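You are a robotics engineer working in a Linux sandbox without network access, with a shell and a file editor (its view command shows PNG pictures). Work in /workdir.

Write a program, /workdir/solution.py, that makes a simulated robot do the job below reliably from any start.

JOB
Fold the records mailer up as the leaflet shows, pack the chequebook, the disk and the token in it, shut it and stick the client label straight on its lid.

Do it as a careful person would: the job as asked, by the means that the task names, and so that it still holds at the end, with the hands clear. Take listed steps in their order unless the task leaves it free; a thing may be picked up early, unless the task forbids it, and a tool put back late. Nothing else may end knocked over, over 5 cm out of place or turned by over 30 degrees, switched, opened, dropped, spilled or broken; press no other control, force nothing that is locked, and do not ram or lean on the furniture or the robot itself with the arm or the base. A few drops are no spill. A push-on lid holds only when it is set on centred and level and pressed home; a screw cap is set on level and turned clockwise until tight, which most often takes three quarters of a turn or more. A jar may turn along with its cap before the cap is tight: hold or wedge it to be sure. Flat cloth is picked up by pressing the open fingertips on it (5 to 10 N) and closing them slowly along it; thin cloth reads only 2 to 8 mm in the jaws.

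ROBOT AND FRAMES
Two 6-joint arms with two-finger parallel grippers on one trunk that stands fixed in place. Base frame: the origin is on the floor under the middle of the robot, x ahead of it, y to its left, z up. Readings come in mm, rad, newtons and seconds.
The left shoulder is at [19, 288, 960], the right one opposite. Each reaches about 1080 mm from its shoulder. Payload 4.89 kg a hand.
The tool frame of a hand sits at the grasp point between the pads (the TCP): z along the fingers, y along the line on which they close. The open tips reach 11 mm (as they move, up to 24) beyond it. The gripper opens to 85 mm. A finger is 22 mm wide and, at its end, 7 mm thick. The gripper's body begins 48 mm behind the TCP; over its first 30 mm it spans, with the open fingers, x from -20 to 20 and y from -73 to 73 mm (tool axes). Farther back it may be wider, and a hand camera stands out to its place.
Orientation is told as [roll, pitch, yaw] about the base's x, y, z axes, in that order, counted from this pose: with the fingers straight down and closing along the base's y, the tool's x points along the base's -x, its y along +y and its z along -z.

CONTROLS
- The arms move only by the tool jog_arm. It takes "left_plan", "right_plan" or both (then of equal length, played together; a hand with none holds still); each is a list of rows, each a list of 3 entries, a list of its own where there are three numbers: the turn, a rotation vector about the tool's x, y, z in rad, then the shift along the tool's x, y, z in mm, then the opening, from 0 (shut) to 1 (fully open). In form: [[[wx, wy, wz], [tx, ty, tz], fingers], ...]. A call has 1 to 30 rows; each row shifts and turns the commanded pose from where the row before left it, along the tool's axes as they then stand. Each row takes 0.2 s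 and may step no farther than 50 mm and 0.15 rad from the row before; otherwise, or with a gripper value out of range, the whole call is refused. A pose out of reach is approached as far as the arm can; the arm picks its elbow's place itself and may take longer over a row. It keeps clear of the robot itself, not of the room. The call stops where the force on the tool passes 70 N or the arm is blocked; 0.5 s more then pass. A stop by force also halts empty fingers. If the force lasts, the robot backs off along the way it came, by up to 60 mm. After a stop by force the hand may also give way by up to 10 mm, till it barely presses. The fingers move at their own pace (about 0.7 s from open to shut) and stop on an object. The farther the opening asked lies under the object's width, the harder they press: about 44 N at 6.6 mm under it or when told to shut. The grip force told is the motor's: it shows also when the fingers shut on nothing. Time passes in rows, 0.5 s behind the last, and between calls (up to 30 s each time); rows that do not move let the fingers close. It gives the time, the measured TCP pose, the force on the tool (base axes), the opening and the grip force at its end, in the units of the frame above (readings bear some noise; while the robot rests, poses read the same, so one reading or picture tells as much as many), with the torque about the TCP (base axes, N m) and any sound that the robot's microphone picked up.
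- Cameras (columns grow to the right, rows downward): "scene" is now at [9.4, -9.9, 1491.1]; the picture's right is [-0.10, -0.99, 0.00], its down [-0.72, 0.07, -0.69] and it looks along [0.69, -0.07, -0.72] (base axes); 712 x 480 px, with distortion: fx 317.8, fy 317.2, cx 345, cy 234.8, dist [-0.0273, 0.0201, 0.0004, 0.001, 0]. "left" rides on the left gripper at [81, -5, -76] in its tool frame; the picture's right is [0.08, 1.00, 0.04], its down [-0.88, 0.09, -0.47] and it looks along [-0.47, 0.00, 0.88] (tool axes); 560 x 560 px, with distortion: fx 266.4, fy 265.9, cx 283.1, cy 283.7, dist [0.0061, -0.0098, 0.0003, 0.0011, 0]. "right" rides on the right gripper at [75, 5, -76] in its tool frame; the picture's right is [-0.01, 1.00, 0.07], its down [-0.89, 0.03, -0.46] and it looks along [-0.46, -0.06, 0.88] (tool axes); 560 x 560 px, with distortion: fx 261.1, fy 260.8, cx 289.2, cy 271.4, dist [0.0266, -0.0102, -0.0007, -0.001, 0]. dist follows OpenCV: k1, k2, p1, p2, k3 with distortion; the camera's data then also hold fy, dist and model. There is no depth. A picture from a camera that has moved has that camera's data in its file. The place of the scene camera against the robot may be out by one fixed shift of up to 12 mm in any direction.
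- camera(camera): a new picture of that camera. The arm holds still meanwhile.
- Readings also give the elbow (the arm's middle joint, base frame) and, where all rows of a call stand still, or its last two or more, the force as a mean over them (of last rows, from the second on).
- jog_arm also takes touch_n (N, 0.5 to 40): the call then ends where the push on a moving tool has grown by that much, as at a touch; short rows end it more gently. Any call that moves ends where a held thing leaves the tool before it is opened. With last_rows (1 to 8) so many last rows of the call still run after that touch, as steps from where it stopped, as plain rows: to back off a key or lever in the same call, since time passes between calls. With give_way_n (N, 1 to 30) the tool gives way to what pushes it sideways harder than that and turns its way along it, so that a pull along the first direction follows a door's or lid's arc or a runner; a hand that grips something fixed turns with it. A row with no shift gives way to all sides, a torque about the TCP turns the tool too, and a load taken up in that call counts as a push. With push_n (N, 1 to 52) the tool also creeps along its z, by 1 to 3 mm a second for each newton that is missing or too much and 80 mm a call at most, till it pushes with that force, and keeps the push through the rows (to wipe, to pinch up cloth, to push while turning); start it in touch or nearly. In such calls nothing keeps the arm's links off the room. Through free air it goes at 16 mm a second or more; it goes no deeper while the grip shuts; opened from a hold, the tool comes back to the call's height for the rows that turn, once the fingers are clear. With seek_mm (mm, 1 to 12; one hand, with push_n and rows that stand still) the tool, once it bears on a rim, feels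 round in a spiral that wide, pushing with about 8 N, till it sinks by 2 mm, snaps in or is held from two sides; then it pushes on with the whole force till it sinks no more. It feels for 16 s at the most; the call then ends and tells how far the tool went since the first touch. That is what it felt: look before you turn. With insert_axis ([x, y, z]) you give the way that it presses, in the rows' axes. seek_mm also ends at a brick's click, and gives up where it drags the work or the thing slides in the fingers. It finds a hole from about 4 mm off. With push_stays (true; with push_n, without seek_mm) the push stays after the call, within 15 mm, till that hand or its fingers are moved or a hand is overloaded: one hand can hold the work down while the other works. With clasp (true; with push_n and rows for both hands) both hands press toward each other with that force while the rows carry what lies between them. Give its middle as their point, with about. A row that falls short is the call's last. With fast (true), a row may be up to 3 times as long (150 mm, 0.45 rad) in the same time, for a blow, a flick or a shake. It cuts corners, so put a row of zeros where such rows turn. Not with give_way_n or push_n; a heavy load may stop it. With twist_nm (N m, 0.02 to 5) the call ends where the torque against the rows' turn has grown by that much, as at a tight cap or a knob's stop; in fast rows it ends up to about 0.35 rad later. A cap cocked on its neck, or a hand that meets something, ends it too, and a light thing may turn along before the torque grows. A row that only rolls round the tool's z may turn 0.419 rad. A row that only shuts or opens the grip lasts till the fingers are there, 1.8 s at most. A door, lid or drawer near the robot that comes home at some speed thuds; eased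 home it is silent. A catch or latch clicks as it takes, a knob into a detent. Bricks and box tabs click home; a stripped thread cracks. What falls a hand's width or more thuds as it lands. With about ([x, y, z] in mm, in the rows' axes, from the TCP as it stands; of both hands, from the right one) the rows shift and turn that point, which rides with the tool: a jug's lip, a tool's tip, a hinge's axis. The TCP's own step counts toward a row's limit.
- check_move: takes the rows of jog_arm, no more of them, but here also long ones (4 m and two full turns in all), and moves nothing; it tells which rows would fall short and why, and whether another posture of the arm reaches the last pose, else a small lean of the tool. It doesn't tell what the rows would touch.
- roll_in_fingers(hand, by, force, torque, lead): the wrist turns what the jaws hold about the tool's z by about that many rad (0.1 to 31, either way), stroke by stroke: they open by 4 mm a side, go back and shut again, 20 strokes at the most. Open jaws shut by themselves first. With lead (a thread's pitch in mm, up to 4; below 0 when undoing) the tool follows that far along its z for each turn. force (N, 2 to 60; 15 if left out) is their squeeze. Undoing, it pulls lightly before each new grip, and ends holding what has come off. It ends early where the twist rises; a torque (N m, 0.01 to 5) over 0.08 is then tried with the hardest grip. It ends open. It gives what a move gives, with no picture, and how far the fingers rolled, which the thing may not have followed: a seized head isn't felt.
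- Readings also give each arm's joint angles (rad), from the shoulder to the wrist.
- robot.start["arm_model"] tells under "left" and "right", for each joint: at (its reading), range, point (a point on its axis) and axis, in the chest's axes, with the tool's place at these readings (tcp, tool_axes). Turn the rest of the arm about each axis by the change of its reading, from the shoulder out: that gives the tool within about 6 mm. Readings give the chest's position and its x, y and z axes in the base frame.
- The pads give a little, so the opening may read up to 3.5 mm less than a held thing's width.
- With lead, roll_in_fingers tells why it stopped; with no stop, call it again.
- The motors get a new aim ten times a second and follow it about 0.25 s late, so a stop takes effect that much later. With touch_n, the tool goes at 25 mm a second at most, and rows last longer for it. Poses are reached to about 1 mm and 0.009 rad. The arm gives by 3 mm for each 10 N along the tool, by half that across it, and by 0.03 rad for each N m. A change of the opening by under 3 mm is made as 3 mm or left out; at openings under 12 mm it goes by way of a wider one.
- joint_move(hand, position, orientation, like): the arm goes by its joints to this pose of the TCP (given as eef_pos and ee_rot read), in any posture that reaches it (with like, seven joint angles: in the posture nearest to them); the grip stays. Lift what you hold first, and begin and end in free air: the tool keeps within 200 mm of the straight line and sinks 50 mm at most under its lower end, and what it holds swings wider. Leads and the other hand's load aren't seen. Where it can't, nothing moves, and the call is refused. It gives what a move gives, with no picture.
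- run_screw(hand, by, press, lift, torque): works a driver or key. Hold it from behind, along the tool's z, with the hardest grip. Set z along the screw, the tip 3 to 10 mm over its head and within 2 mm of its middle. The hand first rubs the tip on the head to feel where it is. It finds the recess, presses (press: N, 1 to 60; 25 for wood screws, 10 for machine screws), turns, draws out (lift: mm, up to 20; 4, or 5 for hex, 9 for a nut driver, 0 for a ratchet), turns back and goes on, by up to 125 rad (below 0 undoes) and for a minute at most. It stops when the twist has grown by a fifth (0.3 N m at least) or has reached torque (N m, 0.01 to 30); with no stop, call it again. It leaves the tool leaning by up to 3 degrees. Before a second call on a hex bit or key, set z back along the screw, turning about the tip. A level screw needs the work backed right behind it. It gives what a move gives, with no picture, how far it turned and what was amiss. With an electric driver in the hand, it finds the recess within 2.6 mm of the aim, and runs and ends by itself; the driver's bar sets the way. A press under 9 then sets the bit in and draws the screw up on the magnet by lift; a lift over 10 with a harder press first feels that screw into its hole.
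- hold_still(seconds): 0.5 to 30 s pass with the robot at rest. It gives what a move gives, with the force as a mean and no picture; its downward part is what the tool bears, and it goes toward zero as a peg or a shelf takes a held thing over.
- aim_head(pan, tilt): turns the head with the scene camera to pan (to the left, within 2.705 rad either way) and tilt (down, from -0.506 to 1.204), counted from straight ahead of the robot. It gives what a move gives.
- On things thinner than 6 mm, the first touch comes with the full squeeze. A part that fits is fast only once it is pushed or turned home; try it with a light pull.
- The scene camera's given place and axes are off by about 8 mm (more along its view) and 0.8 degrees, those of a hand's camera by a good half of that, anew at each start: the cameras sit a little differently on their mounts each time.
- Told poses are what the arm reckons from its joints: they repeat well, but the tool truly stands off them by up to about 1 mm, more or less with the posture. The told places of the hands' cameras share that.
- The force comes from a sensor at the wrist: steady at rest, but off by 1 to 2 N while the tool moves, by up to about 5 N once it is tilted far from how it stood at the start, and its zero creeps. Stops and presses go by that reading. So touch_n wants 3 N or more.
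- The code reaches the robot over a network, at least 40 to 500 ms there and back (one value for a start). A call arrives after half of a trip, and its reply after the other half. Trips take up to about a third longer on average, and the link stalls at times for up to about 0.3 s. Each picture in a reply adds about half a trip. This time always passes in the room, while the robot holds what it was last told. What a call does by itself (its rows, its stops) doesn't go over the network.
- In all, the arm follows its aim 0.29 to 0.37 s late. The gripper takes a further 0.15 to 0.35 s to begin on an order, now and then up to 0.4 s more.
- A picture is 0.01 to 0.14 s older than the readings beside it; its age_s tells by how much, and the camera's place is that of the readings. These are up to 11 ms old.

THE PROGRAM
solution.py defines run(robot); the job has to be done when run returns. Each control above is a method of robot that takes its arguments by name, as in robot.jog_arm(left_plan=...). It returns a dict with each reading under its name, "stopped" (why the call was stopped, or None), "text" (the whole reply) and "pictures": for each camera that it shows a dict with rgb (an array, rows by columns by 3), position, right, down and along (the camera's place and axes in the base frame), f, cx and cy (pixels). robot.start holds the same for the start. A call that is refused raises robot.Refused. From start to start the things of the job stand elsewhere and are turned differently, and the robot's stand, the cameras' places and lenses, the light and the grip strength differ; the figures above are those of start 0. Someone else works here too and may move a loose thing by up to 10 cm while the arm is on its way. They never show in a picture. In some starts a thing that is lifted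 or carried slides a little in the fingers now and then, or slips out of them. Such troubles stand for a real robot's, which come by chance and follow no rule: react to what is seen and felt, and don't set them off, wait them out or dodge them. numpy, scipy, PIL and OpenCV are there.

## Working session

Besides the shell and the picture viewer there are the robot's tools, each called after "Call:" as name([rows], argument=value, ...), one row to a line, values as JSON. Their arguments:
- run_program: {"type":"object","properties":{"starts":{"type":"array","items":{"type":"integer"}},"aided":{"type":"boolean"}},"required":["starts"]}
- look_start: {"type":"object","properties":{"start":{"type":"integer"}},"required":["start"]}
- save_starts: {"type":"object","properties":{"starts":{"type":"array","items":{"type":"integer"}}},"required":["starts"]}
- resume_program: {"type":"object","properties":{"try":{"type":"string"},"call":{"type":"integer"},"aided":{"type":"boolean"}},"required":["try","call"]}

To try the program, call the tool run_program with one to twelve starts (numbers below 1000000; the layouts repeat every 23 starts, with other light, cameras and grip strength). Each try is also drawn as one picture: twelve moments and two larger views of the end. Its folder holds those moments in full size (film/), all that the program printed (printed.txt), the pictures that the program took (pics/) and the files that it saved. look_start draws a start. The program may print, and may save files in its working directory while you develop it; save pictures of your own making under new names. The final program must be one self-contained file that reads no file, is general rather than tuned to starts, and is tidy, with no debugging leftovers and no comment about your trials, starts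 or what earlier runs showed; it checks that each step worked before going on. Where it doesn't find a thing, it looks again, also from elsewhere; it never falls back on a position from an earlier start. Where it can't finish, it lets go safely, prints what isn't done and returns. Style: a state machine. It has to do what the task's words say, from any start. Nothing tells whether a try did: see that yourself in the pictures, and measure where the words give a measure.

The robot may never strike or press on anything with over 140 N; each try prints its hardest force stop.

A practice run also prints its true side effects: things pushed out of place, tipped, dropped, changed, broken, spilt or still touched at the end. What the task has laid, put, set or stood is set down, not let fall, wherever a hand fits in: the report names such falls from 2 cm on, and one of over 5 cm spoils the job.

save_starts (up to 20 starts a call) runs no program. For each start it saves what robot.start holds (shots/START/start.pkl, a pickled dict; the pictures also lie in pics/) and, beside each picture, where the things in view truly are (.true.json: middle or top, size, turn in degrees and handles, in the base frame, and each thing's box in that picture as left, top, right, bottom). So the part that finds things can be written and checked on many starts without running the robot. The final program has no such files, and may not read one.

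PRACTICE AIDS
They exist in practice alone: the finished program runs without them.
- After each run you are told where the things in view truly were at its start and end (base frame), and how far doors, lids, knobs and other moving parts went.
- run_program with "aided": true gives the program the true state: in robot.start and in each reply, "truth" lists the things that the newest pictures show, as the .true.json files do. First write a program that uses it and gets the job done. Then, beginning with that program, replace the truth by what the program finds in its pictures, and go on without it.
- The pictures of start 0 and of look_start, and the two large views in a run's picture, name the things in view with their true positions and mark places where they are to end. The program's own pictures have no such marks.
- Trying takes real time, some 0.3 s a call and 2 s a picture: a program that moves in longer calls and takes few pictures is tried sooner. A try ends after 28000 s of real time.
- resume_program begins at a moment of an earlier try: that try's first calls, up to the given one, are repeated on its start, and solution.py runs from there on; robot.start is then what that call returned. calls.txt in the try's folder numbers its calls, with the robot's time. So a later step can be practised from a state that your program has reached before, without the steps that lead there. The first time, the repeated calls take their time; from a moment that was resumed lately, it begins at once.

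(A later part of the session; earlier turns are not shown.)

```bash
cd /workdir && sed -n 1,420p src/e_job.py
```

```text
# ---------------------------------------------------------------- the job

ITEMS = tuple(ITEM_SIZES)
WALL_REST = 85                             # where a well creased wall springs back to
LID_REST = -16                             # the open lid leans back
LID_TOP = 72
LABEL_PLACE = shift(19, 3, LID_TOP)        # in the mailer's frame, as the leaflet shows it

# Views: distance from the target, lean of the wrist, swing of that lean off the way to the arm, roll of the camera.
SURVEY_VIEWS = {'right': ((330, 20, 0, 0), (300, 30, 50, 75), (300, 30, -50, -75)), 'left': ((400, 42, 0, 0), (400, 42, 20, 70))}
LABEL_VIEWS = ((150, 34, 0, -60), (115, 42, 0, -105), (130, 38, 0, -90), (170, 36, 20, -90))

CARRY_STEP = 25                            # mm a row, with an item in the hand
ATTEMPTS = 4
RETRY_FROM = {'survey': 'find_blank', 'square_walls': 'fold_left_ears',
              'roll_right_wall': 'fold_left_ears', 'stick_label': 'fetch_label'}


def both(name, angle):
    return {f'{side} {name}': angle for side in HANDS}


def side_folds(side, angles):
    return {f'{side} {name}': angle for name, angle in zip(('outer wall', 'wall top', 'inner wall'), angles)}


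def footprint(slabs):
    return cv2.convexHull(np.concatenate(slabs)[:, 0, :2].astype(np.float32))


def crowds(item, outline, margin):
    """Whether the item, with a margin all round, reaches into a convex outline."""
    grown = dict(item, length=item['length'] + 2 * margin, width=item['width'] + 2 * margin)
    return cv2.intersectConvexConvex(footprint(item_shape(grown)), outline)[0] > 0


def lid_frame(angle):
    """In the mailer's frame: z runs from the lid's hinge along the lid, y out of its top."""
    return shift(0, 59, 70.5) @ turn(X, angle)


def flap_frame(lid, angle):
    return lid_frame(lid) @ shift(0, 0, 114.8) @ turn(X, angle)


def label_pinch(point, slant, gap=0):
    """The lower fingertip under the label at `point`; the hand is swung by `slant` in the plane of its pads."""
    return tool(point, (0, -62), -X, gap, (0, -gap / 2)) @ turn(Y, -slant, (0, 0, tip_reach(gap)))


class Job:
    """State machine: each state does one step, checks it and names the next state."""

    def __init__(self, robot):
        self.robot, self.arms, self.eyes = robot, Arms(robot), Eyes(robot)
        self.to_do = ['fold the mailer', *(f'pack the {name}' for name in ITEMS), 'shut the mailer', 'stick the label on']
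        self.failures = Counter()
        self.box = None                            # the mailer's frame
        self.folds = dict.fromkeys(CREASES, 0)
        self.locked = set()                        # creases that cannot spring back any more
        self.items = {}                            # as last seen
        self.surveyed = None
        self.desk_edge = None
        self.slant = 0                             # of the hand that holds the label

    # ---- moves in the mailer's frame

    def placed(self, way):
        return [w if np.ndim(w) == 0 else self.box @ w for w in way]

    def stroke(self, hand, way, **options):
        return self.arms.stroke(hand, self.placed(way), **options)

    def over(self, hand, goal, height, gap=None, step=45):
        """Rise to `height` over the pad, cross to `goal` (base frame) and come down on it."""
        def raised(T):
            return shift(0, 0, max(0, self.eyes.pad[2, 3] + height - T[2, 3])) @ T
        opening = [] if gap is None else [gap]
        self.arms.travel(hand, [raised(self.arms.pose(hand)), *opening, raised(goal), goal], step)

    def reach(self, hand, goal, gap=0, height=130):
        self.over(hand, self.box @ goal, height, gap)

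    def work_place(self):
        """On the near end of the desk pad, facing the robot: both arms reach the mailer there."""
        return self.eyes.pad @ level(-245, -30, 0, np.clip(-80 - yaw_of(self.eyes.pad), -60, -45))

    def nearer_hand(self):
        return min(HANDS, key=lambda hand: np.linalg.norm(self.work_place()[:2, 3] - self.arms.base[hand]))

    def stand_clear(self, hand):
        """Out of the other arm's way and of the head's view."""
        place = (520, self.work_place()[1, 3] - SIDE[hand] * 430, self.eyes.pad[2, 3] + 290)
        self.over(hand, tool(place), 250)

    def stand_by(self, hand):
        s = SIDE[hand]
        self.over(hand, self.work_place() @ tool((0, 20, 20), (s * 32, -18), (s, -0.6, 0)) @ shift(0, 0, -320), 200, 85)

    def pinch(self, hand, what):
        require(0.8 < self.arms.grip(hand, 0) < 5, f'the {what} is not in the jaws')

    def hold_base(self, hand, place, lean, camera, gap=0):
        self.reach(hand, touching((*place, 7), Z, lean, camera), gap)
        self.arms.press(hand, 32)

    def view(self, hand, target, distance, lean, swing, roll):
        """A shot of the target by this hand's camera."""
        home = unit([*(self.arms.base[hand] - target[:2]), 0])
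        leans = np.degrees(np.arctan(np.tan(np.radians(lean)) * apply(turn(Z, swing), home)[:2]))
        self.over(hand, tool(target, leans, apply(turn(Z, roll), home)) @ shift(0, 0, -distance), 200, 85)
        return self.eyes.shot(hand)

    def look(self, folds=(), cameras=CAMERAS):
        """Find the mailer anew, and check that the creases in `folds` have gone to about these angles."""
        expected = {**self.folds, **dict(folds)}
        fit = self.eyes.mailer(self.box, expected, {name for name in CREASES if expected[name]} - self.locked, cameras)
        self.box = place_of(fit.values)
        for name in CREASES:
            if expected[name] - self.folds[name] > 50:
                if_unfolded = fit.cover({**fit.values, name: self.folds[name]})
                require(fit.cover(fit.values) > if_unfolded - 150 and abs(fit.values[name] - expected[name]) < 22,
                        f'the {name} has not stayed folded')
        self.folds = expected
        return fit.values

    # ---- finding the work

    def find_blank(self):
        looks = self.failures['find_blank'] + self.failures['survey']
        if looks:
            pan, tilt = self.robot.start['head pan, tilt']
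            self.robot.aim_head(pan=pan + (0.35, 0, -0.35)[looks % 3], tilt=tilt)
            for hand in HANDS:
                self.arms.travel(hand, [tool((480, -SIDE[hand] * 600, self.robot.start[hand + '_eef_pos'][2] + 40))])
        self.box = self.eyes.find_blank()
        return 'survey'

    def survey(self):
        shots = []
        for hand, views in SURVEY_VIEWS.items():
            self.stand_clear(OTHER[hand])
            shots += [self.view(hand, apply(self.box, (0, 70, 0)), *view) for view in views]
        self.stand_clear(hand)
        shots.append(self.eyes.shot('scene'))
        self.box = self.eyes.calibrate(shots, self.box, 30)
        self.surveyed = shots, self.box
        self.desk_edge = self.eyes.desk_edge(shots[-1])
        return 'clear_space'

    # ---- handling the items

    def note_items(self, shot, names, middle, size):
        """Remember where the shot shows these items outside the mailer; tells which it shows."""
        plane = self.eyes.pad @ shift(*middle[:2], -PAD_THICKNESS / 2)
        seen = {name: self.eyes.item(shot, name, plane, (size, size)) for name in names}
        base = footprint(mailer_shape(values_of(self.box))[:1])
        seen = {name: item for name, item in seen.items() if item and not (self.locked and crowds(item, base, -5))}
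        self.items.update(seen)
        return seen

    def find_items(self, hand, names):
        """Look down on the near end of the desk, from one place after another, till all of them have been seen."""
        missing = set(names)
        for middle in ((-390, -30, 0), (-330, 110, 0), (-400, -170, 0), (-480, 60, 0)):
            shot = self.view(hand, apply(self.eyes.pad, middle), 290, 0, 0, 0)
            missing -= set(self.note_items(shot, missing, middle, 640))
            if not missing:
                return
        self.stand_clear(hand)
        missing -= set(self.note_items(self.eyes.shot('scene'), missing, (-130, 0), 1000))
        require(not missing, 'not in view: ' + ', '.join(missing))

    def over_item(self, hand, item, height):
        """Fingers straight down across the item, with the camera on the side toward the arm."""
        place = place_of(item)
        camera = place[:3, 0] * np.sign((self.arms.base[hand] - place[:2, 3]) @ place[:2, 0])
        return tool(place[:3, 3] + height * Z, camera=camera, gap=item['width'])

    def pick(self, hand, name):
        """Take the item with the fingertips just off the desk. It may have been moved since it was last seen."""
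        arms = self.arms
        for _ in range(5):
            before = self.items[name]
            self.over(hand, self.over_item(hand, before, 46), 90, before['width'] + 20)
            if not self.note_items(self.eyes.shot(hand), [name], (inv(self.eyes.pad) @ place_of(before))[:, 3], 280):
                self.find_items(hand, [name])
            elif apart(place_of(before), place_of(self.items[name]))[0] < 12:
                break
        else:
            raise Trouble(f'the {name} is not where it seemed to be')
        item = self.items[name]
        arms.travel(hand, [self.over_item(hand, item, 24)])
        arms.feel_down(hand, 32)
        require(arms.tips(hand)[2] < item['z'] + 9, f'the fingers have not got down beside the {name}')
        arms.nudge(hand, (tip_reach(item['width']) - tip_reach(arms.opening(hand)) + 1) * Z)
        require(abs(arms.grip(hand, item['width'] - 9) - item['width']) < 7, f'the {name} is not in the jaws')
        arms.carrying.add(hand)

    def set_down(self, hand):
        require(self.arms.feel_down(hand, 110, step=2), 'nothing was felt under the thing in the hand')
        self.arms.release(hand, 9)

    def is_parked(self, item):
        """Whether it lies in front of the pad, out of the way of the blank and of the hand that lifts its left side."""
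        x, y = (inv(self.eyes.pad) @ place_of(item))[:2, 3]
        swept = footprint(mailer_shape(values_of(self.box)) + mailer_shape(values_of(self.work_place())))
        return x < -PAD_SIZE[0] / 2 - 45 and y < 130 and not crowds(item, swept, 3)

    def parking_place(self, hand, name):
        """A free place on the bare desk between the pad and the robot."""
        others = [footprint(item_shape(item)) for other, item in self.items.items() if other != name]
        for x, y in product((max(self.desk_edge + 55, -505), -430), range(-188, 130, 4)):
            item = dict(self.items[name], **values_of(self.eyes.pad @ level(x, y, -PAD_THICKNESS, 90)))
            in_reach = np.linalg.norm(place_of(item)[:2, 3] - self.arms.base[hand]) > 300
            if in_reach and self.is_parked(item) and not any(crowds(item, other, 12) for other in others):
                return item
        raise Trouble(f'there is no room to put the {name} aside')

    def clear_space(self):
        hand = self.nearer_hand()
        self.stand_clear(OTHER[hand])
        self.find_items(hand, ITEMS)
        for name in ITEMS:
            if not self.is_parked(self.items[name]):
                place = self.parking_place(hand, name)
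                self.pick(hand, name)
                self.over(hand, self.over_item(hand, place, 9), 47, step=CARRY_STEP)
                self.set_down(hand)
                self.items[name] = place
        return 'feel_height'

    # ---- folding

    def feel_height(self):
        """Touch the pad at the work place, and bring the cameras in line with that."""
        hand = self.nearer_hand()
        self.over(hand, self.work_place() @ tool((-40, -50, 12), camera=-Y, gap=20), 90, 20)
        require(self.arms.feel_down(hand, 20, step=2), 'the pad was not felt where it was seen')
        shots, blank = self.surveyed
        rise = self.arms.tips(hand)[2] - blank[2, 3]
        require(abs(rise) < 7, 'something lies on the work place')
        self.box = self.eyes.calibrate(shots, shift(0, 0, rise) @ blank, 0.1)
        return 'fetch_blank'

    def take_blank(self):
        """Put the fingertips in the blank's two left slots and pinch what lies between them."""
        hand, arms = 'right', self.arms
        over_slots = tool((-83, 0, 8), (33, 0), -X, 55, (-11, 0))
        for _ in range(4):
            before = self.box
            self.reach(hand, shift(0, 0, 6) @ over_slots, 55)
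            self.look(cameras=(hand, 'scene'))
            if apart(before, self.box)[0] < 5:
                break
        self.stroke(hand, [over_slots])
        arms.feel_down(hand, 14)
        arms.nudge(hand, -2.5 * Z)
        require(abs(arms.grip(hand, 28) - 36.5) < 3, 'the fingers have missed the slots')
        arms.carrying.add(hand)

    def fetch_blank(self):
        """Bring the blank near, and break its long creases by tipping it on the pad."""
        hand, arms = 'right', self.arms
        self.stand_clear('left')
        self.take_blank()
        held = inv(self.box) @ arms.pose(hand)
        held[1, 3] = 0
        try:
            arms.travel(hand, [shift(0, 0, 4) @ arms.pose(hand)])
            self.box = self.work_place()
            self.stroke(hand, [shift(0, 0, 4) @ held], rad=0.07)
            for wall, y, angle, rest in (('back wall', 59, -45, 12), ('front wall', -59, 50, 17)):
                tilts = [turn(X, angle * k, (0, y, 1.5)) for k in (0.25, 0.5, 0.75, 1, 0.75, 0.5, 0.25, 0)]
                self.folds[wall] = rest
                self.stroke(hand, [shift(0, 0, 2) @ T @ held for T in tilts[:4]])
                self.stroke(hand, [shift(0, 0, 2) @ T @ held for T in tilts[4:]])
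            self.stroke(hand, [held])
        finally:
            self.box = place_of(dict(values_of(arms.pose(hand) @ inv(held)), z=self.box[2, 3]))
        arms.release(hand, 18)
        self.stand_by(hand)
        self.stand_by('left')
        require(self.look()['back wall'] > 5, 'the back crease has not given')
        return 'raise_back_wall'

    def wall_push(self, s, end, angle, lean, radius):
        """The fingers of side `s` behind the front (end -1) or the back wall (end 1) at this angle."""
        along = np.array([0, end * cos(angle), sin(angle)])
        behind = np.array([0, end * sin(angle), -cos(angle)])
        give = np.interp(angle, (130, 145, 162), (0, 7, 13))
        return touching((s * 30, end * 59, 1.5 - give) + radius * along + 1.5 * behind, behind, (s * 20, lean), s * X)

    def raise_back_wall(self):
        def finger(x, y, z, out, back):
            return tool((x, y, z), (out, back), X)
        self.hold_base('left', (-25, -38), (0, -38), -Y, 40)
        self.reach('right', finger(100, 266, 28, 48, -14))
        self.stroke('right', [finger(70, 266, 28, 48, -14), finger(70, 260, 65, 50, -14), finger(70, 238, 110, 50, -6),
                              finger(70, 208, 145, 50, 4), finger(70, 165, 178, 48, 16), finger(68, 112, 195, 42, 28),
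                              finger(55, 80, 190, 25, 32)])
        self.stroke('right', [finger(35, 80, 120, 20, 32), finger(30, 74, 70, 20, 32)])
        arc = [self.wall_push(1, 1, a, np.interp(a, (90, 150), (32, 10)), 54) for a in range(90, 163, 9)]
        self.stroke('right', arc, rest=2)
        self.stroke('right', arc[::-1] + [finger(70, 95, 40, 35, 35), finger(170, 125, 40, 40, 25)])
        self.stand_by('right')
        self.look({'back wall': 81, 'lid': LID_REST, **both('back ear', -36)})
        return 'raise_front_wall'

    def raise_front_wall(self):
        self.hold_base('right', (40, 24), (18, 0), -Y)
        self.reach('left', tool((-30, -142, 9), (-20, -45), -X), height=70)
        arc = [self.wall_push(-1, -1, a, np.interp(a, (70, 150), (-45, -10)), np.interp(a, (20, 90), (60, 54)))
               for a in range(18, 163, 9)]
        self.stroke('left', arc, rest=2)
        self.stroke('left', arc[:6:-1] + [tool((-30, -100, 45), (-20, -35), -X)])
        self.stand_by('left')
        self.stand_by('right')
        self.look({'front wall': WALL_REST, **both('front ear', -38)})
        return 'fold_right_ears'

    def ear_push(self, s, end, angle):
        wall = np.interp(angle, (110, 170), (80, 70)) if end > 0 else 80
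        up = np.array([0, end * cos(wall), sin(wall)])
        inward = np.array([0, -end * sin(wall), cos(wall)])
        along = s * X * cos(angle) + inward * sin(angle)
        behind = s * X * sin(angle) - inward * cos(angle)
        lean = (s * 42, np.interp(angle, (20, 130), (0, -26)) if end > 0 else np.interp(angle, (110, 170), (0, 18)))
        height = np.interp(angle, (60, 140), (22, 15 if end > 0 else 33))
        return touching((s * 87.5, end * 59, 1.5) + height * up + 40 * along + 1.5 * behind, behind, lean, s * X)

    def on_front_wall(self, hand, angle, sunk=0):
        s = SIDE[hand]
        return shift(0, 0, -sunk) @ turn(X, 90 - angle, (0, -59, 1.5)) @ tool((s * 35, -59, 30), (s * 20, 0), s * X, 3)

    def fold_ears(self, hand):
        """Turn one side's ears in while the other hand holds the front wall."""
        s, holder = SIDE[hand], OTHER[hand]
        self.reach(holder, self.on_front_wall(holder, WALL_REST), 30)
        self.pinch(holder, 'front wall')
        self.stroke(holder, [self.on_front_wall(holder, 80, sunk=4)])
        for end in (1, -1):
            start = tool((s * 165, end * 122, 24), (s * 42, 0), s * X)
            self.reach(hand, start, height=0)
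            self.stroke(hand, [shift(-s * 50, 0, 0) @ start] + [self.ear_push(s, end, a) for a in np.linspace(-40, 174, 13)], rest=1)
            self.stroke(hand, [self.ear_push(s, end, a) for a in (150, 125, 100, 75)] + [tool((s * 165, end * 8, 30), (s * 42, 0), s * X)])

    def side_point(self, s, folds, radius):
        """A point on the back of an inner wall, and the normal there, with the side's three creases at `folds`."""
        angles = np.cumsum([*folds, -90])
        ways = np.column_stack([s * cos(angles), 0 * angles, sin(angles)])
        return np.array([s * 90.8, 0, 1.5]) + (69.2, 7.3, radius, 1.5) @ ways, ways[3]

    def side_push(self, s, folds, radius, lean, gap):
        """The upper finger behind the inner wall."""
        point, normal = self.side_point(s, folds, radius)
        edge = 7 if normal @ (-s * cos(lean), 0, sin(lean)) < 0 else 0
        return tool(point, (s * lean, 0), -Y, gap, (0, s * (gap / 2 + edge)))

    def fold_right_ears(self):
        self.fold_ears('right')
        self.stand_by('right')
        self.stroke('left', [self.on_front_wall('left', WALL_REST)])
        self.arms.grip('left', 25)
        self.stand_by('left')
        self.look({'right front ear': 88, 'right back ear': 88, 'back wall': 70})
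        return 'fold_left_ears'

    def fold_left_ears(self):
        self.fold_ears('left')
        self.stand_by('left')
        seen = self.look({'left front ear': 88, 'left back ear': 88, 'back wall': 66, 'front wall': 80})
        self.folds['back wall'] = seen['back wall']
        return 'square_walls'

    def square_walls(self):
        """Pinch the left back ear and turn it down to the floor, which stands the back wall upright."""
        arms = self.arms

        def on_ear(wall):
            return turn(X, wall - 90, (0, 59, 1.5)) @ turn(Z, -7, (-87.5, 59, 0)) @ tool((-87.5, 32, 28), (0, -20), -Y, 3)

        def resistance():
            lever = arms.pose('left')[:3, 3] - apply(self.box, (0, 59, 1.5))
            return -(arms.moment('left') + np.cross(lever, arms.force('left')) / 1000) @ self.box[:3, 0]
        sagged = np.clip(self.folds['back wall'], 62, 74)
        self.reach('left', shift(0, 0, 55) @ on_ear(sagged), 38, height=150)
        require(not self.stroke('left', [on_ear(sagged)], step=5, touch_n=8), 'the fingers have not got round the ear')
        self.pinch('left', 'left back ear')
        self.stroke('right', [self.on_front_wall('right', 90)])
        arms.grip('right', 25)
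        felt = []
        for wall in np.arange(sagged + 5, 110, 3):
            self.stroke('left', [on_ear(wall)])
            felt.append(resistance())
            if felt[-1] > np.median(felt) + 0.35:
                break
        self.stroke('left', [shift(0, 0, -3) @ on_ear(wall - 4)])
        require(self.look({'back wall': 90, 'front wall': 88})['back wall'] > 82, 'the back wall does not stand upright')
        return 'roll_right_wall'

    def roll_over(self, hand):
        """Tip the box to get under its side, lay that over the ears, and shut the jaws on it."""
        s, holder = SIDE[hand], OTHER[hand]
        held = inv(self.box) @ self.arms.pose(holder)
        self.stroke(holder, [turn(Y, -s * 8, (-s * 91, 0, 0)) @ held])
        under = [tool((s * x, 0, z), (s * 48, 0), -Y) for x, z in ((255, 9), (226, 9), (222, 20))]
        self.reach(hand, under[0])
        self.stroke(hand, under)
        self.stroke(holder, [shift(0, 0, -3) @ held])
        if not self.locked:
            self.look(side_folds(hand, (11, 6, 5)))
        way = []
        for a, gap in [(16, 0), (24, 0)] + [(34, gap) for gap in range(0, 81, 8)] + [(a, 80) for a in range(42, 91, 8)]:
            way += [gap, self.side_push(s, (a, 9, 9), np.interp(a, (34, 90), (54, 56)), np.interp(a, (50, 90), (48, 36)), gap)]
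        self.stroke(hand, way)
        self.stroke(hand, [self.side_push(s, (90, a, 9), 56 - a / 20, 36, 80) for a in range(21, 82, 12)], step=10)
        way = []
        for a in range(3, 85, 3):
            top = np.interp(a, (20, 65), (90, 58))
```

```bash
cd /workdir && sed -n 420,740p src/e_job.py
```

```text
            top = np.interp(a, (20, 65), (90, 58))
            dx, _, dz = self.side_point(s, (90, top, 90 + a - top), 52 - a / 20)[0] - (s * 92.5, 0, 27)
            way += self.round_wall(s, np.hypot(dx, dz), np.degrees(np.arctan(-dz / dx)))
        self.arms.clicks = 0
        self.stroke(hand, way + self.round_wall(s, 13.5), rest=2)
        self.free_tabs(hand)

    def round_wall(self, s, gap, lean=0):
        """Opening and pose with the outer fingertip on the outer wall."""
        return [gap, tool((s * 92.5, 0, 25), (lean, 0), -Y, gap, (0, -s * gap / 2))]

    def free_tabs(self, hand):
        """Where the tabs drag on the base, rock the jaws so that they lift the inner wall."""
        s = SIDE[hand]
        for _ in range(4):
            gap = self.arms.opening(hand)
            if gap < 16.5:
                return
            upright, rocked = (self.round_wall(s, gap, s * lean)[1] for lean in (0, min(9, 1.2 * (gap - 10))))
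            self.stroke(hand, [0, upright, rocked], rest=2)
            self.stroke(hand, [upright] + self.round_wall(s, 13.5), rest=2)
        raise Trouble(f'the {hand} inner wall does not come down')

    def press_tabs_home(self, hand):
        """The other hand presses on the rolled wall while the jaws round it bring the tabs to their slots."""
        s, other, arms = SIDE[hand], OTHER[hand], self.arms

        def presser(x, y, z):
            return touching((s * x, y, z), Z, (-s * 57.5, -36), (s * 0.42, -0.91, 0))
        self.reach(other, presser(10, -60, 100))
        self.stroke(other, [presser(50, -52, 88), presser(88, -45, 80)])
        unloaded = arms.force(other)[2]
        arms.feel_down(other, 16)
        resting = arms.pose(other)
        for force, squeeze in ((36, 0), (44, 8), (50, 0), (52, 6), (55, 0), (55, 9)):
            self.stroke(hand, [squeeze, self.round_wall(s, 10)[1]], rest=3)
            for _ in range(2):
                arms.nudge(other, np.clip((arms.force(other)[2] - unloaded - force) / ARM_STIFFNESS, -16, 0) * Z, step=4)
            self.stroke(hand, [13, self.round_wall(s, 11)[1]], rest=3)
            if arms.clicks >= 2:
                break
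            arms.stroke(other, [resting], step=6)
        else:
            raise Trouble(f'the tabs of the {hand} wall have not clicked home')
        self.stroke(hand, [8, self.round_wall(s, 10)[1]], rest=1)
        arms.nudge(other, 36 * Z)
        self.reach(other, presser(10, -60, 100), height=0)
        rolled = {'front wall': 90, 'back wall': 90, f'{hand} front ear': 90, f'{hand} back ear': 90, **side_folds(hand, (90, 86, 94))}
        self.folds.update(rolled)
        self.locked.update(rolled)

    def roll_right_wall(self):
        self.roll_over('right')
        return 'lock_right_wall'

    def lock_right_wall(self):
        self.arms.nudge('left', 4 * Z)
        self.arms.grip('left', 25)
        self.press_tabs_home('right')
        return 'roll_left_wall'

    def roll_left_wall(self):
        self.roll_over('left')
        return 'lock_left_wall'

    def lock_left_wall(self):
        self.arms.grip('right', 25)
        self.press_tabs_home('left')
        self.arms.grip('left', 25)
        self.stand_by('right')
        self.stand_by('left')
        return 'fold_wings'

    def hold_wall(self, hand, x=87, y=-15):
        """Hold the box down with the fingertips' edge across the top of a side wall."""
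        s = SIDE[hand]
        self.reach(hand, touching((s * x, y, 77), Z, (s * 26.6, -40.9), (s * 0.87, 0.5, 0)))
        self.arms.press(hand, 24)

    def fold_wing(self, hand):
        """Crease a wing while the other hand pinches the far corner of the lid."""
        s, holder, lid = SIDE[hand], OTHER[hand], lid_frame(LID_REST)
        corner = lid @ tool((-s * 56, 0, 101), (-s * 38, 0), -s * X, 3)
        off_corner = corner @ shift(0, 0, -65)

        def push(angle):
            wing = lid @ turn(Z, -s * angle, (s * 79.3, 0, 0))
            lean = (s * 45, np.interp(angle, (0, 150), (10, -12)))
            return touching(apply(wing, (s * 123, 1.5, 66)), wing[:3, 1], lean, s * X)
        self.reach(holder, off_corner, 60, 0)
        self.stroke(holder, [corner])
        self.pinch(holder, 'lid')
        self.reach(hand, shift(s * 50, 0, 0) @ push(-15), height=0)
        self.stroke(hand, [push(a) for a in range(-15, 166, 15)], rest=2)
        self.stroke(hand, [push(a) for a in (135, 105, 70)] + [shift(s * 50, 0, 0) @ push(70)])
        self.arms.grip(holder, 30)
        self.stroke(holder, [off_corner])
        self.stand_by(holder)
        self.stand_by(hand)

    def fold_wings(self):
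        self.look()
        for hand in HANDS:
            if not self.folds[hand + ' wing']:
                self.fold_wing(hand)
                self.look({hand + ' wing': 85})
        return 'fold_tuck_flap'

    def fold_tuck_flap(self):
        hand = self.nearer_hand()
        s = SIDE[hand]

        def on_flap(lid, flap, off=0):
            return flap_frame(lid, flap) @ tool((s * 15, 0, 42), (s * 20, 0), s * X, 3) @ shift(0, 0, -off)
        self.hold_wall(OTHER[hand])
        self.reach(hand, on_flap(LID_REST, 0, 45), 70, 290)
        self.stroke(hand, [on_flap(LID_REST, 0)])
        self.pinch(hand, 'tuck flap')
        self.stroke(hand, [on_flap(np.interp(a, (0, 130), (LID_REST, -55)), a) for a in range(10, 131, 10)], rest=1)
        self.stroke(hand, [on_flap(-45, 110), on_flap(-35, 90), on_flap(-26, 70)])
        self.arms.grip(hand, 40)
        self.stroke(hand, [on_flap(-26, 70, 60)])
        self.stand_by(hand)
        self.stand_by(OTHER[hand])
        self.look({'lid': -25, 'tuck flap': 67})
        self.to_do.remove('fold the mailer')
        return 'pack'

    # ---- packing and shutting

    def item_in_hand(self, hand, name):
        tips = self.arms.tips(hand)
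        return self.eyes.item(self.eyes.shot(hand), name, level(*tips - 1.5 * Z, yaw_of(self.arms.pose(hand))), (180, 140))

    def put_in(self, hand, name, floor):
        """Carry the item low to the box, lift it over the front wall and set it on what lies there."""
        arms = self.arms

        def holding(y, height):
            return self.box @ tool((0, y, height), camera=-Y, gap=arms.opening(hand))
        if (inv(self.box) @ arms.pose(hand))[1, 3] < -125:
            self.over(hand, holding(-135, 26), 47, step=CARRY_STEP)
        for _ in range(3):
            self.over(hand, holding(0, 84), 104, step=CARRY_STEP)
            item = self.item_in_hand(hand, name)
            if item:
                arms.nudge(hand, (self.box - place_of(item))[:3, 3] * (1, 1, 0))
            if arms.feel_down(hand, 90 - floor) and apply(inv(self.box), arms.tips(hand))[2] < floor + 14:
                arms.release(hand, 9)
                return
        self.over(hand, holding(-150, 26), 104, step=CARRY_STEP)
        raise Trouble(f'the {name} does not go down into the mailer')

    def lies_inside(self, hand, name, floor):
        self.reach(hand, tool((0, -10, 130), camera=-Y, gap=85), 85)
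        item = self.eyes.item(self.eyes.shot(hand), name, self.box @ shift(0, 0, floor), (240, 200))
        return item and (np.abs((inv(self.box) @ place_of(item))[:2, 3]) < (70, 45)).all()

    def pack(self):
        hand = self.nearer_hand()
        self.stand_clear(OTHER[hand])
        for count, name in enumerate(ITEMS):
            floor = 3 + 16 * count
            if f'pack the {name}' not in self.to_do:
                continue
            if not (self.failures['pack'] and self.lies_inside(hand, name, floor)):
                self.find_items(hand, [name])
                self.pick(hand, name)
                self.put_in(hand, name, floor)
                require(self.lies_inside(hand, name, floor), f'the {name} is not seen in the mailer')
            self.to_do.remove(f'pack the {name}')
        self.stand_by(hand)
        self.stand_by(OTHER[hand])
        return 'shut_lid'

    def shut_lid(self):
        """One finger leads the tuck flap in behind the front wall, and the other takes the lid down."""
        hand, arms = self.nearer_hand(), self.arms
        s = SIDE[hand]

        def astride(lid, lift=0):
            flap = np.interp(lid, (-26, -15, 10, 40, 58, 72), (70, 85, 105, 116, 116, 104))
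            edge = 7 * (lid + flap < 90)
            on_flap = apply(flap_frame(lid, flap), (0, 1.5 + lift, 31 + edge))
            _, dy, dz = apply(lid_frame(lid), (0, 1.5, 54)) - on_flap
            lean, gap = max(0, np.degrees(np.arctan2(dz, dy))), max(52, np.hypot(dy, max(0, dz)))
            return gap, tool(on_flap, (0, -lean), s * X, gap, (0, s * (gap / 2 + edge)))

        def on_lid(lid):
            return 85, tool(apply(lid_frame(lid), (0, 1.5, 54)), (0, np.interp(lid, (72, 91), (-10, 3))), s * X, 85, (0, -s * 42.5))
        self.look()
        self.reach(hand, astride(-26, 25)[1], 52, 270)
        self.hold_wall(OTHER[hand], 94, -28)
        self.stroke(hand, [w for lid in range(-26, 61, 2) for w in astride(lid)])
        self.stroke(hand, [w for lid in range(62, 73, 2) for w in astride(lid)])
        self.stroke(hand, [w for lid in range(73, 82, 2) for w in on_lid(lid)], step=4)
        self.stroke(hand, [w for lid in range(83, 92, 2) for w in on_lid(lid)], step=4)
        self.reach(hand, tool((0, -42, 95), camera=s * X), 0, 125)
        self.stroke(hand, [tool((0, -42, 71), camera=s * X)], step=5, rest=1)
        self.stand_by(hand)
        self.stand_by(OTHER[hand])
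        require(self.look({'lid': 90, 'tuck flap': 88})['lid'] > 85, 'the lid has not stayed down')
        self.to_do.remove('shut the mailer')
        return 'fetch_label'

    # ---- labelling

    def find_label(self):
        """Its place on the dispenser, from two views by the right hand."""
        self.stand_clear('right')
        near, shots = dict(values_of(self.eyes.dispenser()), droop=0), []
        for view in LABEL_VIEWS:
            shots.append(self.view('right', apply(place_of(near), (0, -20, 0)), *view))
            found = len(shots) > 1 and self.eyes.label(shots[-2:], LABEL_FREE_END, near, 90, z=5)
            if found:
                return place_of(found)
        raise Trouble('there is no label on the dispenser')

    def fetch_label(self):
        """Pinch the label's free end, aslant where the arm would not reach otherwise, and peel it off upward."""
        hand, arms = 'right', self.arms
        label = self.find_label()
        for self.slant in range(0, 41, 5):
            pinch = label @ label_pinch(LABEL_PINCH, self.slant)
            if np.linalg.norm(apply(pinch, WRIST)[:2] - arms.base[hand]) < WRIST_REACH:
                break
        self.over(hand, shift(*label[:3, 1] * -40) @ pinch, 140, 30)
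        require(not arms.stroke(hand, [pinch], step=5, touch_n=8), 'the fingers have met the dispenser')
        require(arms.grip(hand, 0) < 1.5, 'the fingers have shut on more than the label')
        arms.nudge(hand, 60 * Z, step=4)
        return 'stick_label'

    def label_offset(self):
        """How the label sits in the fingers, off where it should; the left hand's camera looks at it."""
        meant = self.arms.pose('right') @ inv(label_pinch(LABEL_PINCH, self.slant))
        for lean, distance in (((-28, -3), 115), ((-34, 10), 140)):
            self.reach('left', LABEL_PLACE @ tool((0, 15, 33), lean, -Y) @ shift(0, 0, -distance), 85, 200)
            found = self.eyes.label([self.eyes.shot('left')], LABEL, dict(values_of(meant), droop=33), 30, droop=5, z=1)
            if found:
                return inv(place_of(found)) @ place_of(values_of(meant))
        raise Trouble('the label is not in the fingers')

    def stick_label(self):
        """Lay the label on the lid, far end first; the left hand pins it while the right lets go."""
        arms, lowest = self.arms, 6 + 5 * sin(self.slant)
        offset = np.eye(4)

        def holding(height, gap=0):
            return LABEL_PLACE @ offset @ label_pinch((0, 40 - np.sqrt(65.5 ** 2 - height ** 2), height), self.slant, gap)
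        self.reach('right', shift(0, 0, 12) @ holding(36), 0, 150)
        offset = self.label_offset()
        self.stroke('right', [holding(h) for h in np.linspace(36, lowest, 6)], step=4)
        self.reach('left', LABEL_PLACE @ touching((0, 22, 8), Z, (-35, 10), -X))
        arms.press('left', 8)
        self.stroke('right', [14, holding(lowest, 14)], rest=2)
        arms.nudge('right', self.box[:3, 1] * -34, step=3)
        self.stand_by('left')
        self.stand_by('right')
        return 'press_label'

    def label_on_lid(self):
        """The label's place in the mailer's frame."""
        self.reach('right', tool((10, 20, 190), camera=-Y), 85)
        found = self.eyes.label([self.eyes.shot('right')], LABEL, dict(values_of(self.box @ LABEL_PLACE), droop=0), 50)
        require(found, 'the label is not on the lid')
        return inv(self.box) @ place_of(found)

    def press_label(self):
        label = self.label_on_lid()
        for y in (30, 10, -10, -30):
            self.reach('right', label @ tool((0, y, 8), camera=-Y, gap=30), 30, 100)
            self.arms.feel_down('right', 16, 5)
            self.arms.nudge('right', -3 * Z, step=2, rest=1)
        require(abs(yaw_of(self.label_on_lid())) < 6, 'the label is not straight')
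        self.stand_by('right')
        require(self.look()['lid'] > 85, 'the lid has not stayed down')
        self.to_do.remove('stick the label on')
        return 'done'

    # ---- the machine

    def let_go(self):
        """Set down what is carried, open the jaws and draw the hands back along their fingers."""
        arms = self.arms
        hands = sorted(HANDS, key=lambda hand: -arms.tips(hand)[2])
        for step in (self.free_hand, self.stand_by):
            for hand in hands:
                with suppress(Trouble, self.robot.Refused):
                    step(hand)

    def free_hand(self, hand):
        arms = self.arms
        arms.aim[hand] = arms.pose(hand)
        if hand in arms.carrying:
            self.set_down(hand)
        elif 1 < arms.opening(hand) < 50:
            arms.release(hand, 18)
        if arms.tips(hand)[2] < self.box[2, 3] + 260:
            arms.stroke(hand, [arms.pose(hand) @ shift(0, 0, -60)], step=10)

    def run(self, state='find_blank'):
        while state != 'done':
            try:
                state = getattr(self, state)()
            except (Trouble, self.robot.Refused) as trouble:
                print(f'{state}: {trouble}')
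                self.failures[state] += 1
                if self.box is not None:
                    self.let_go()
                if self.failures[state] >= ATTEMPTS:
                    print('Not done:', ', '.join(self.to_do))
                    return
                state = RETRY_FROM.get(state, state)


def run(robot):
    Job(robot).run()
```

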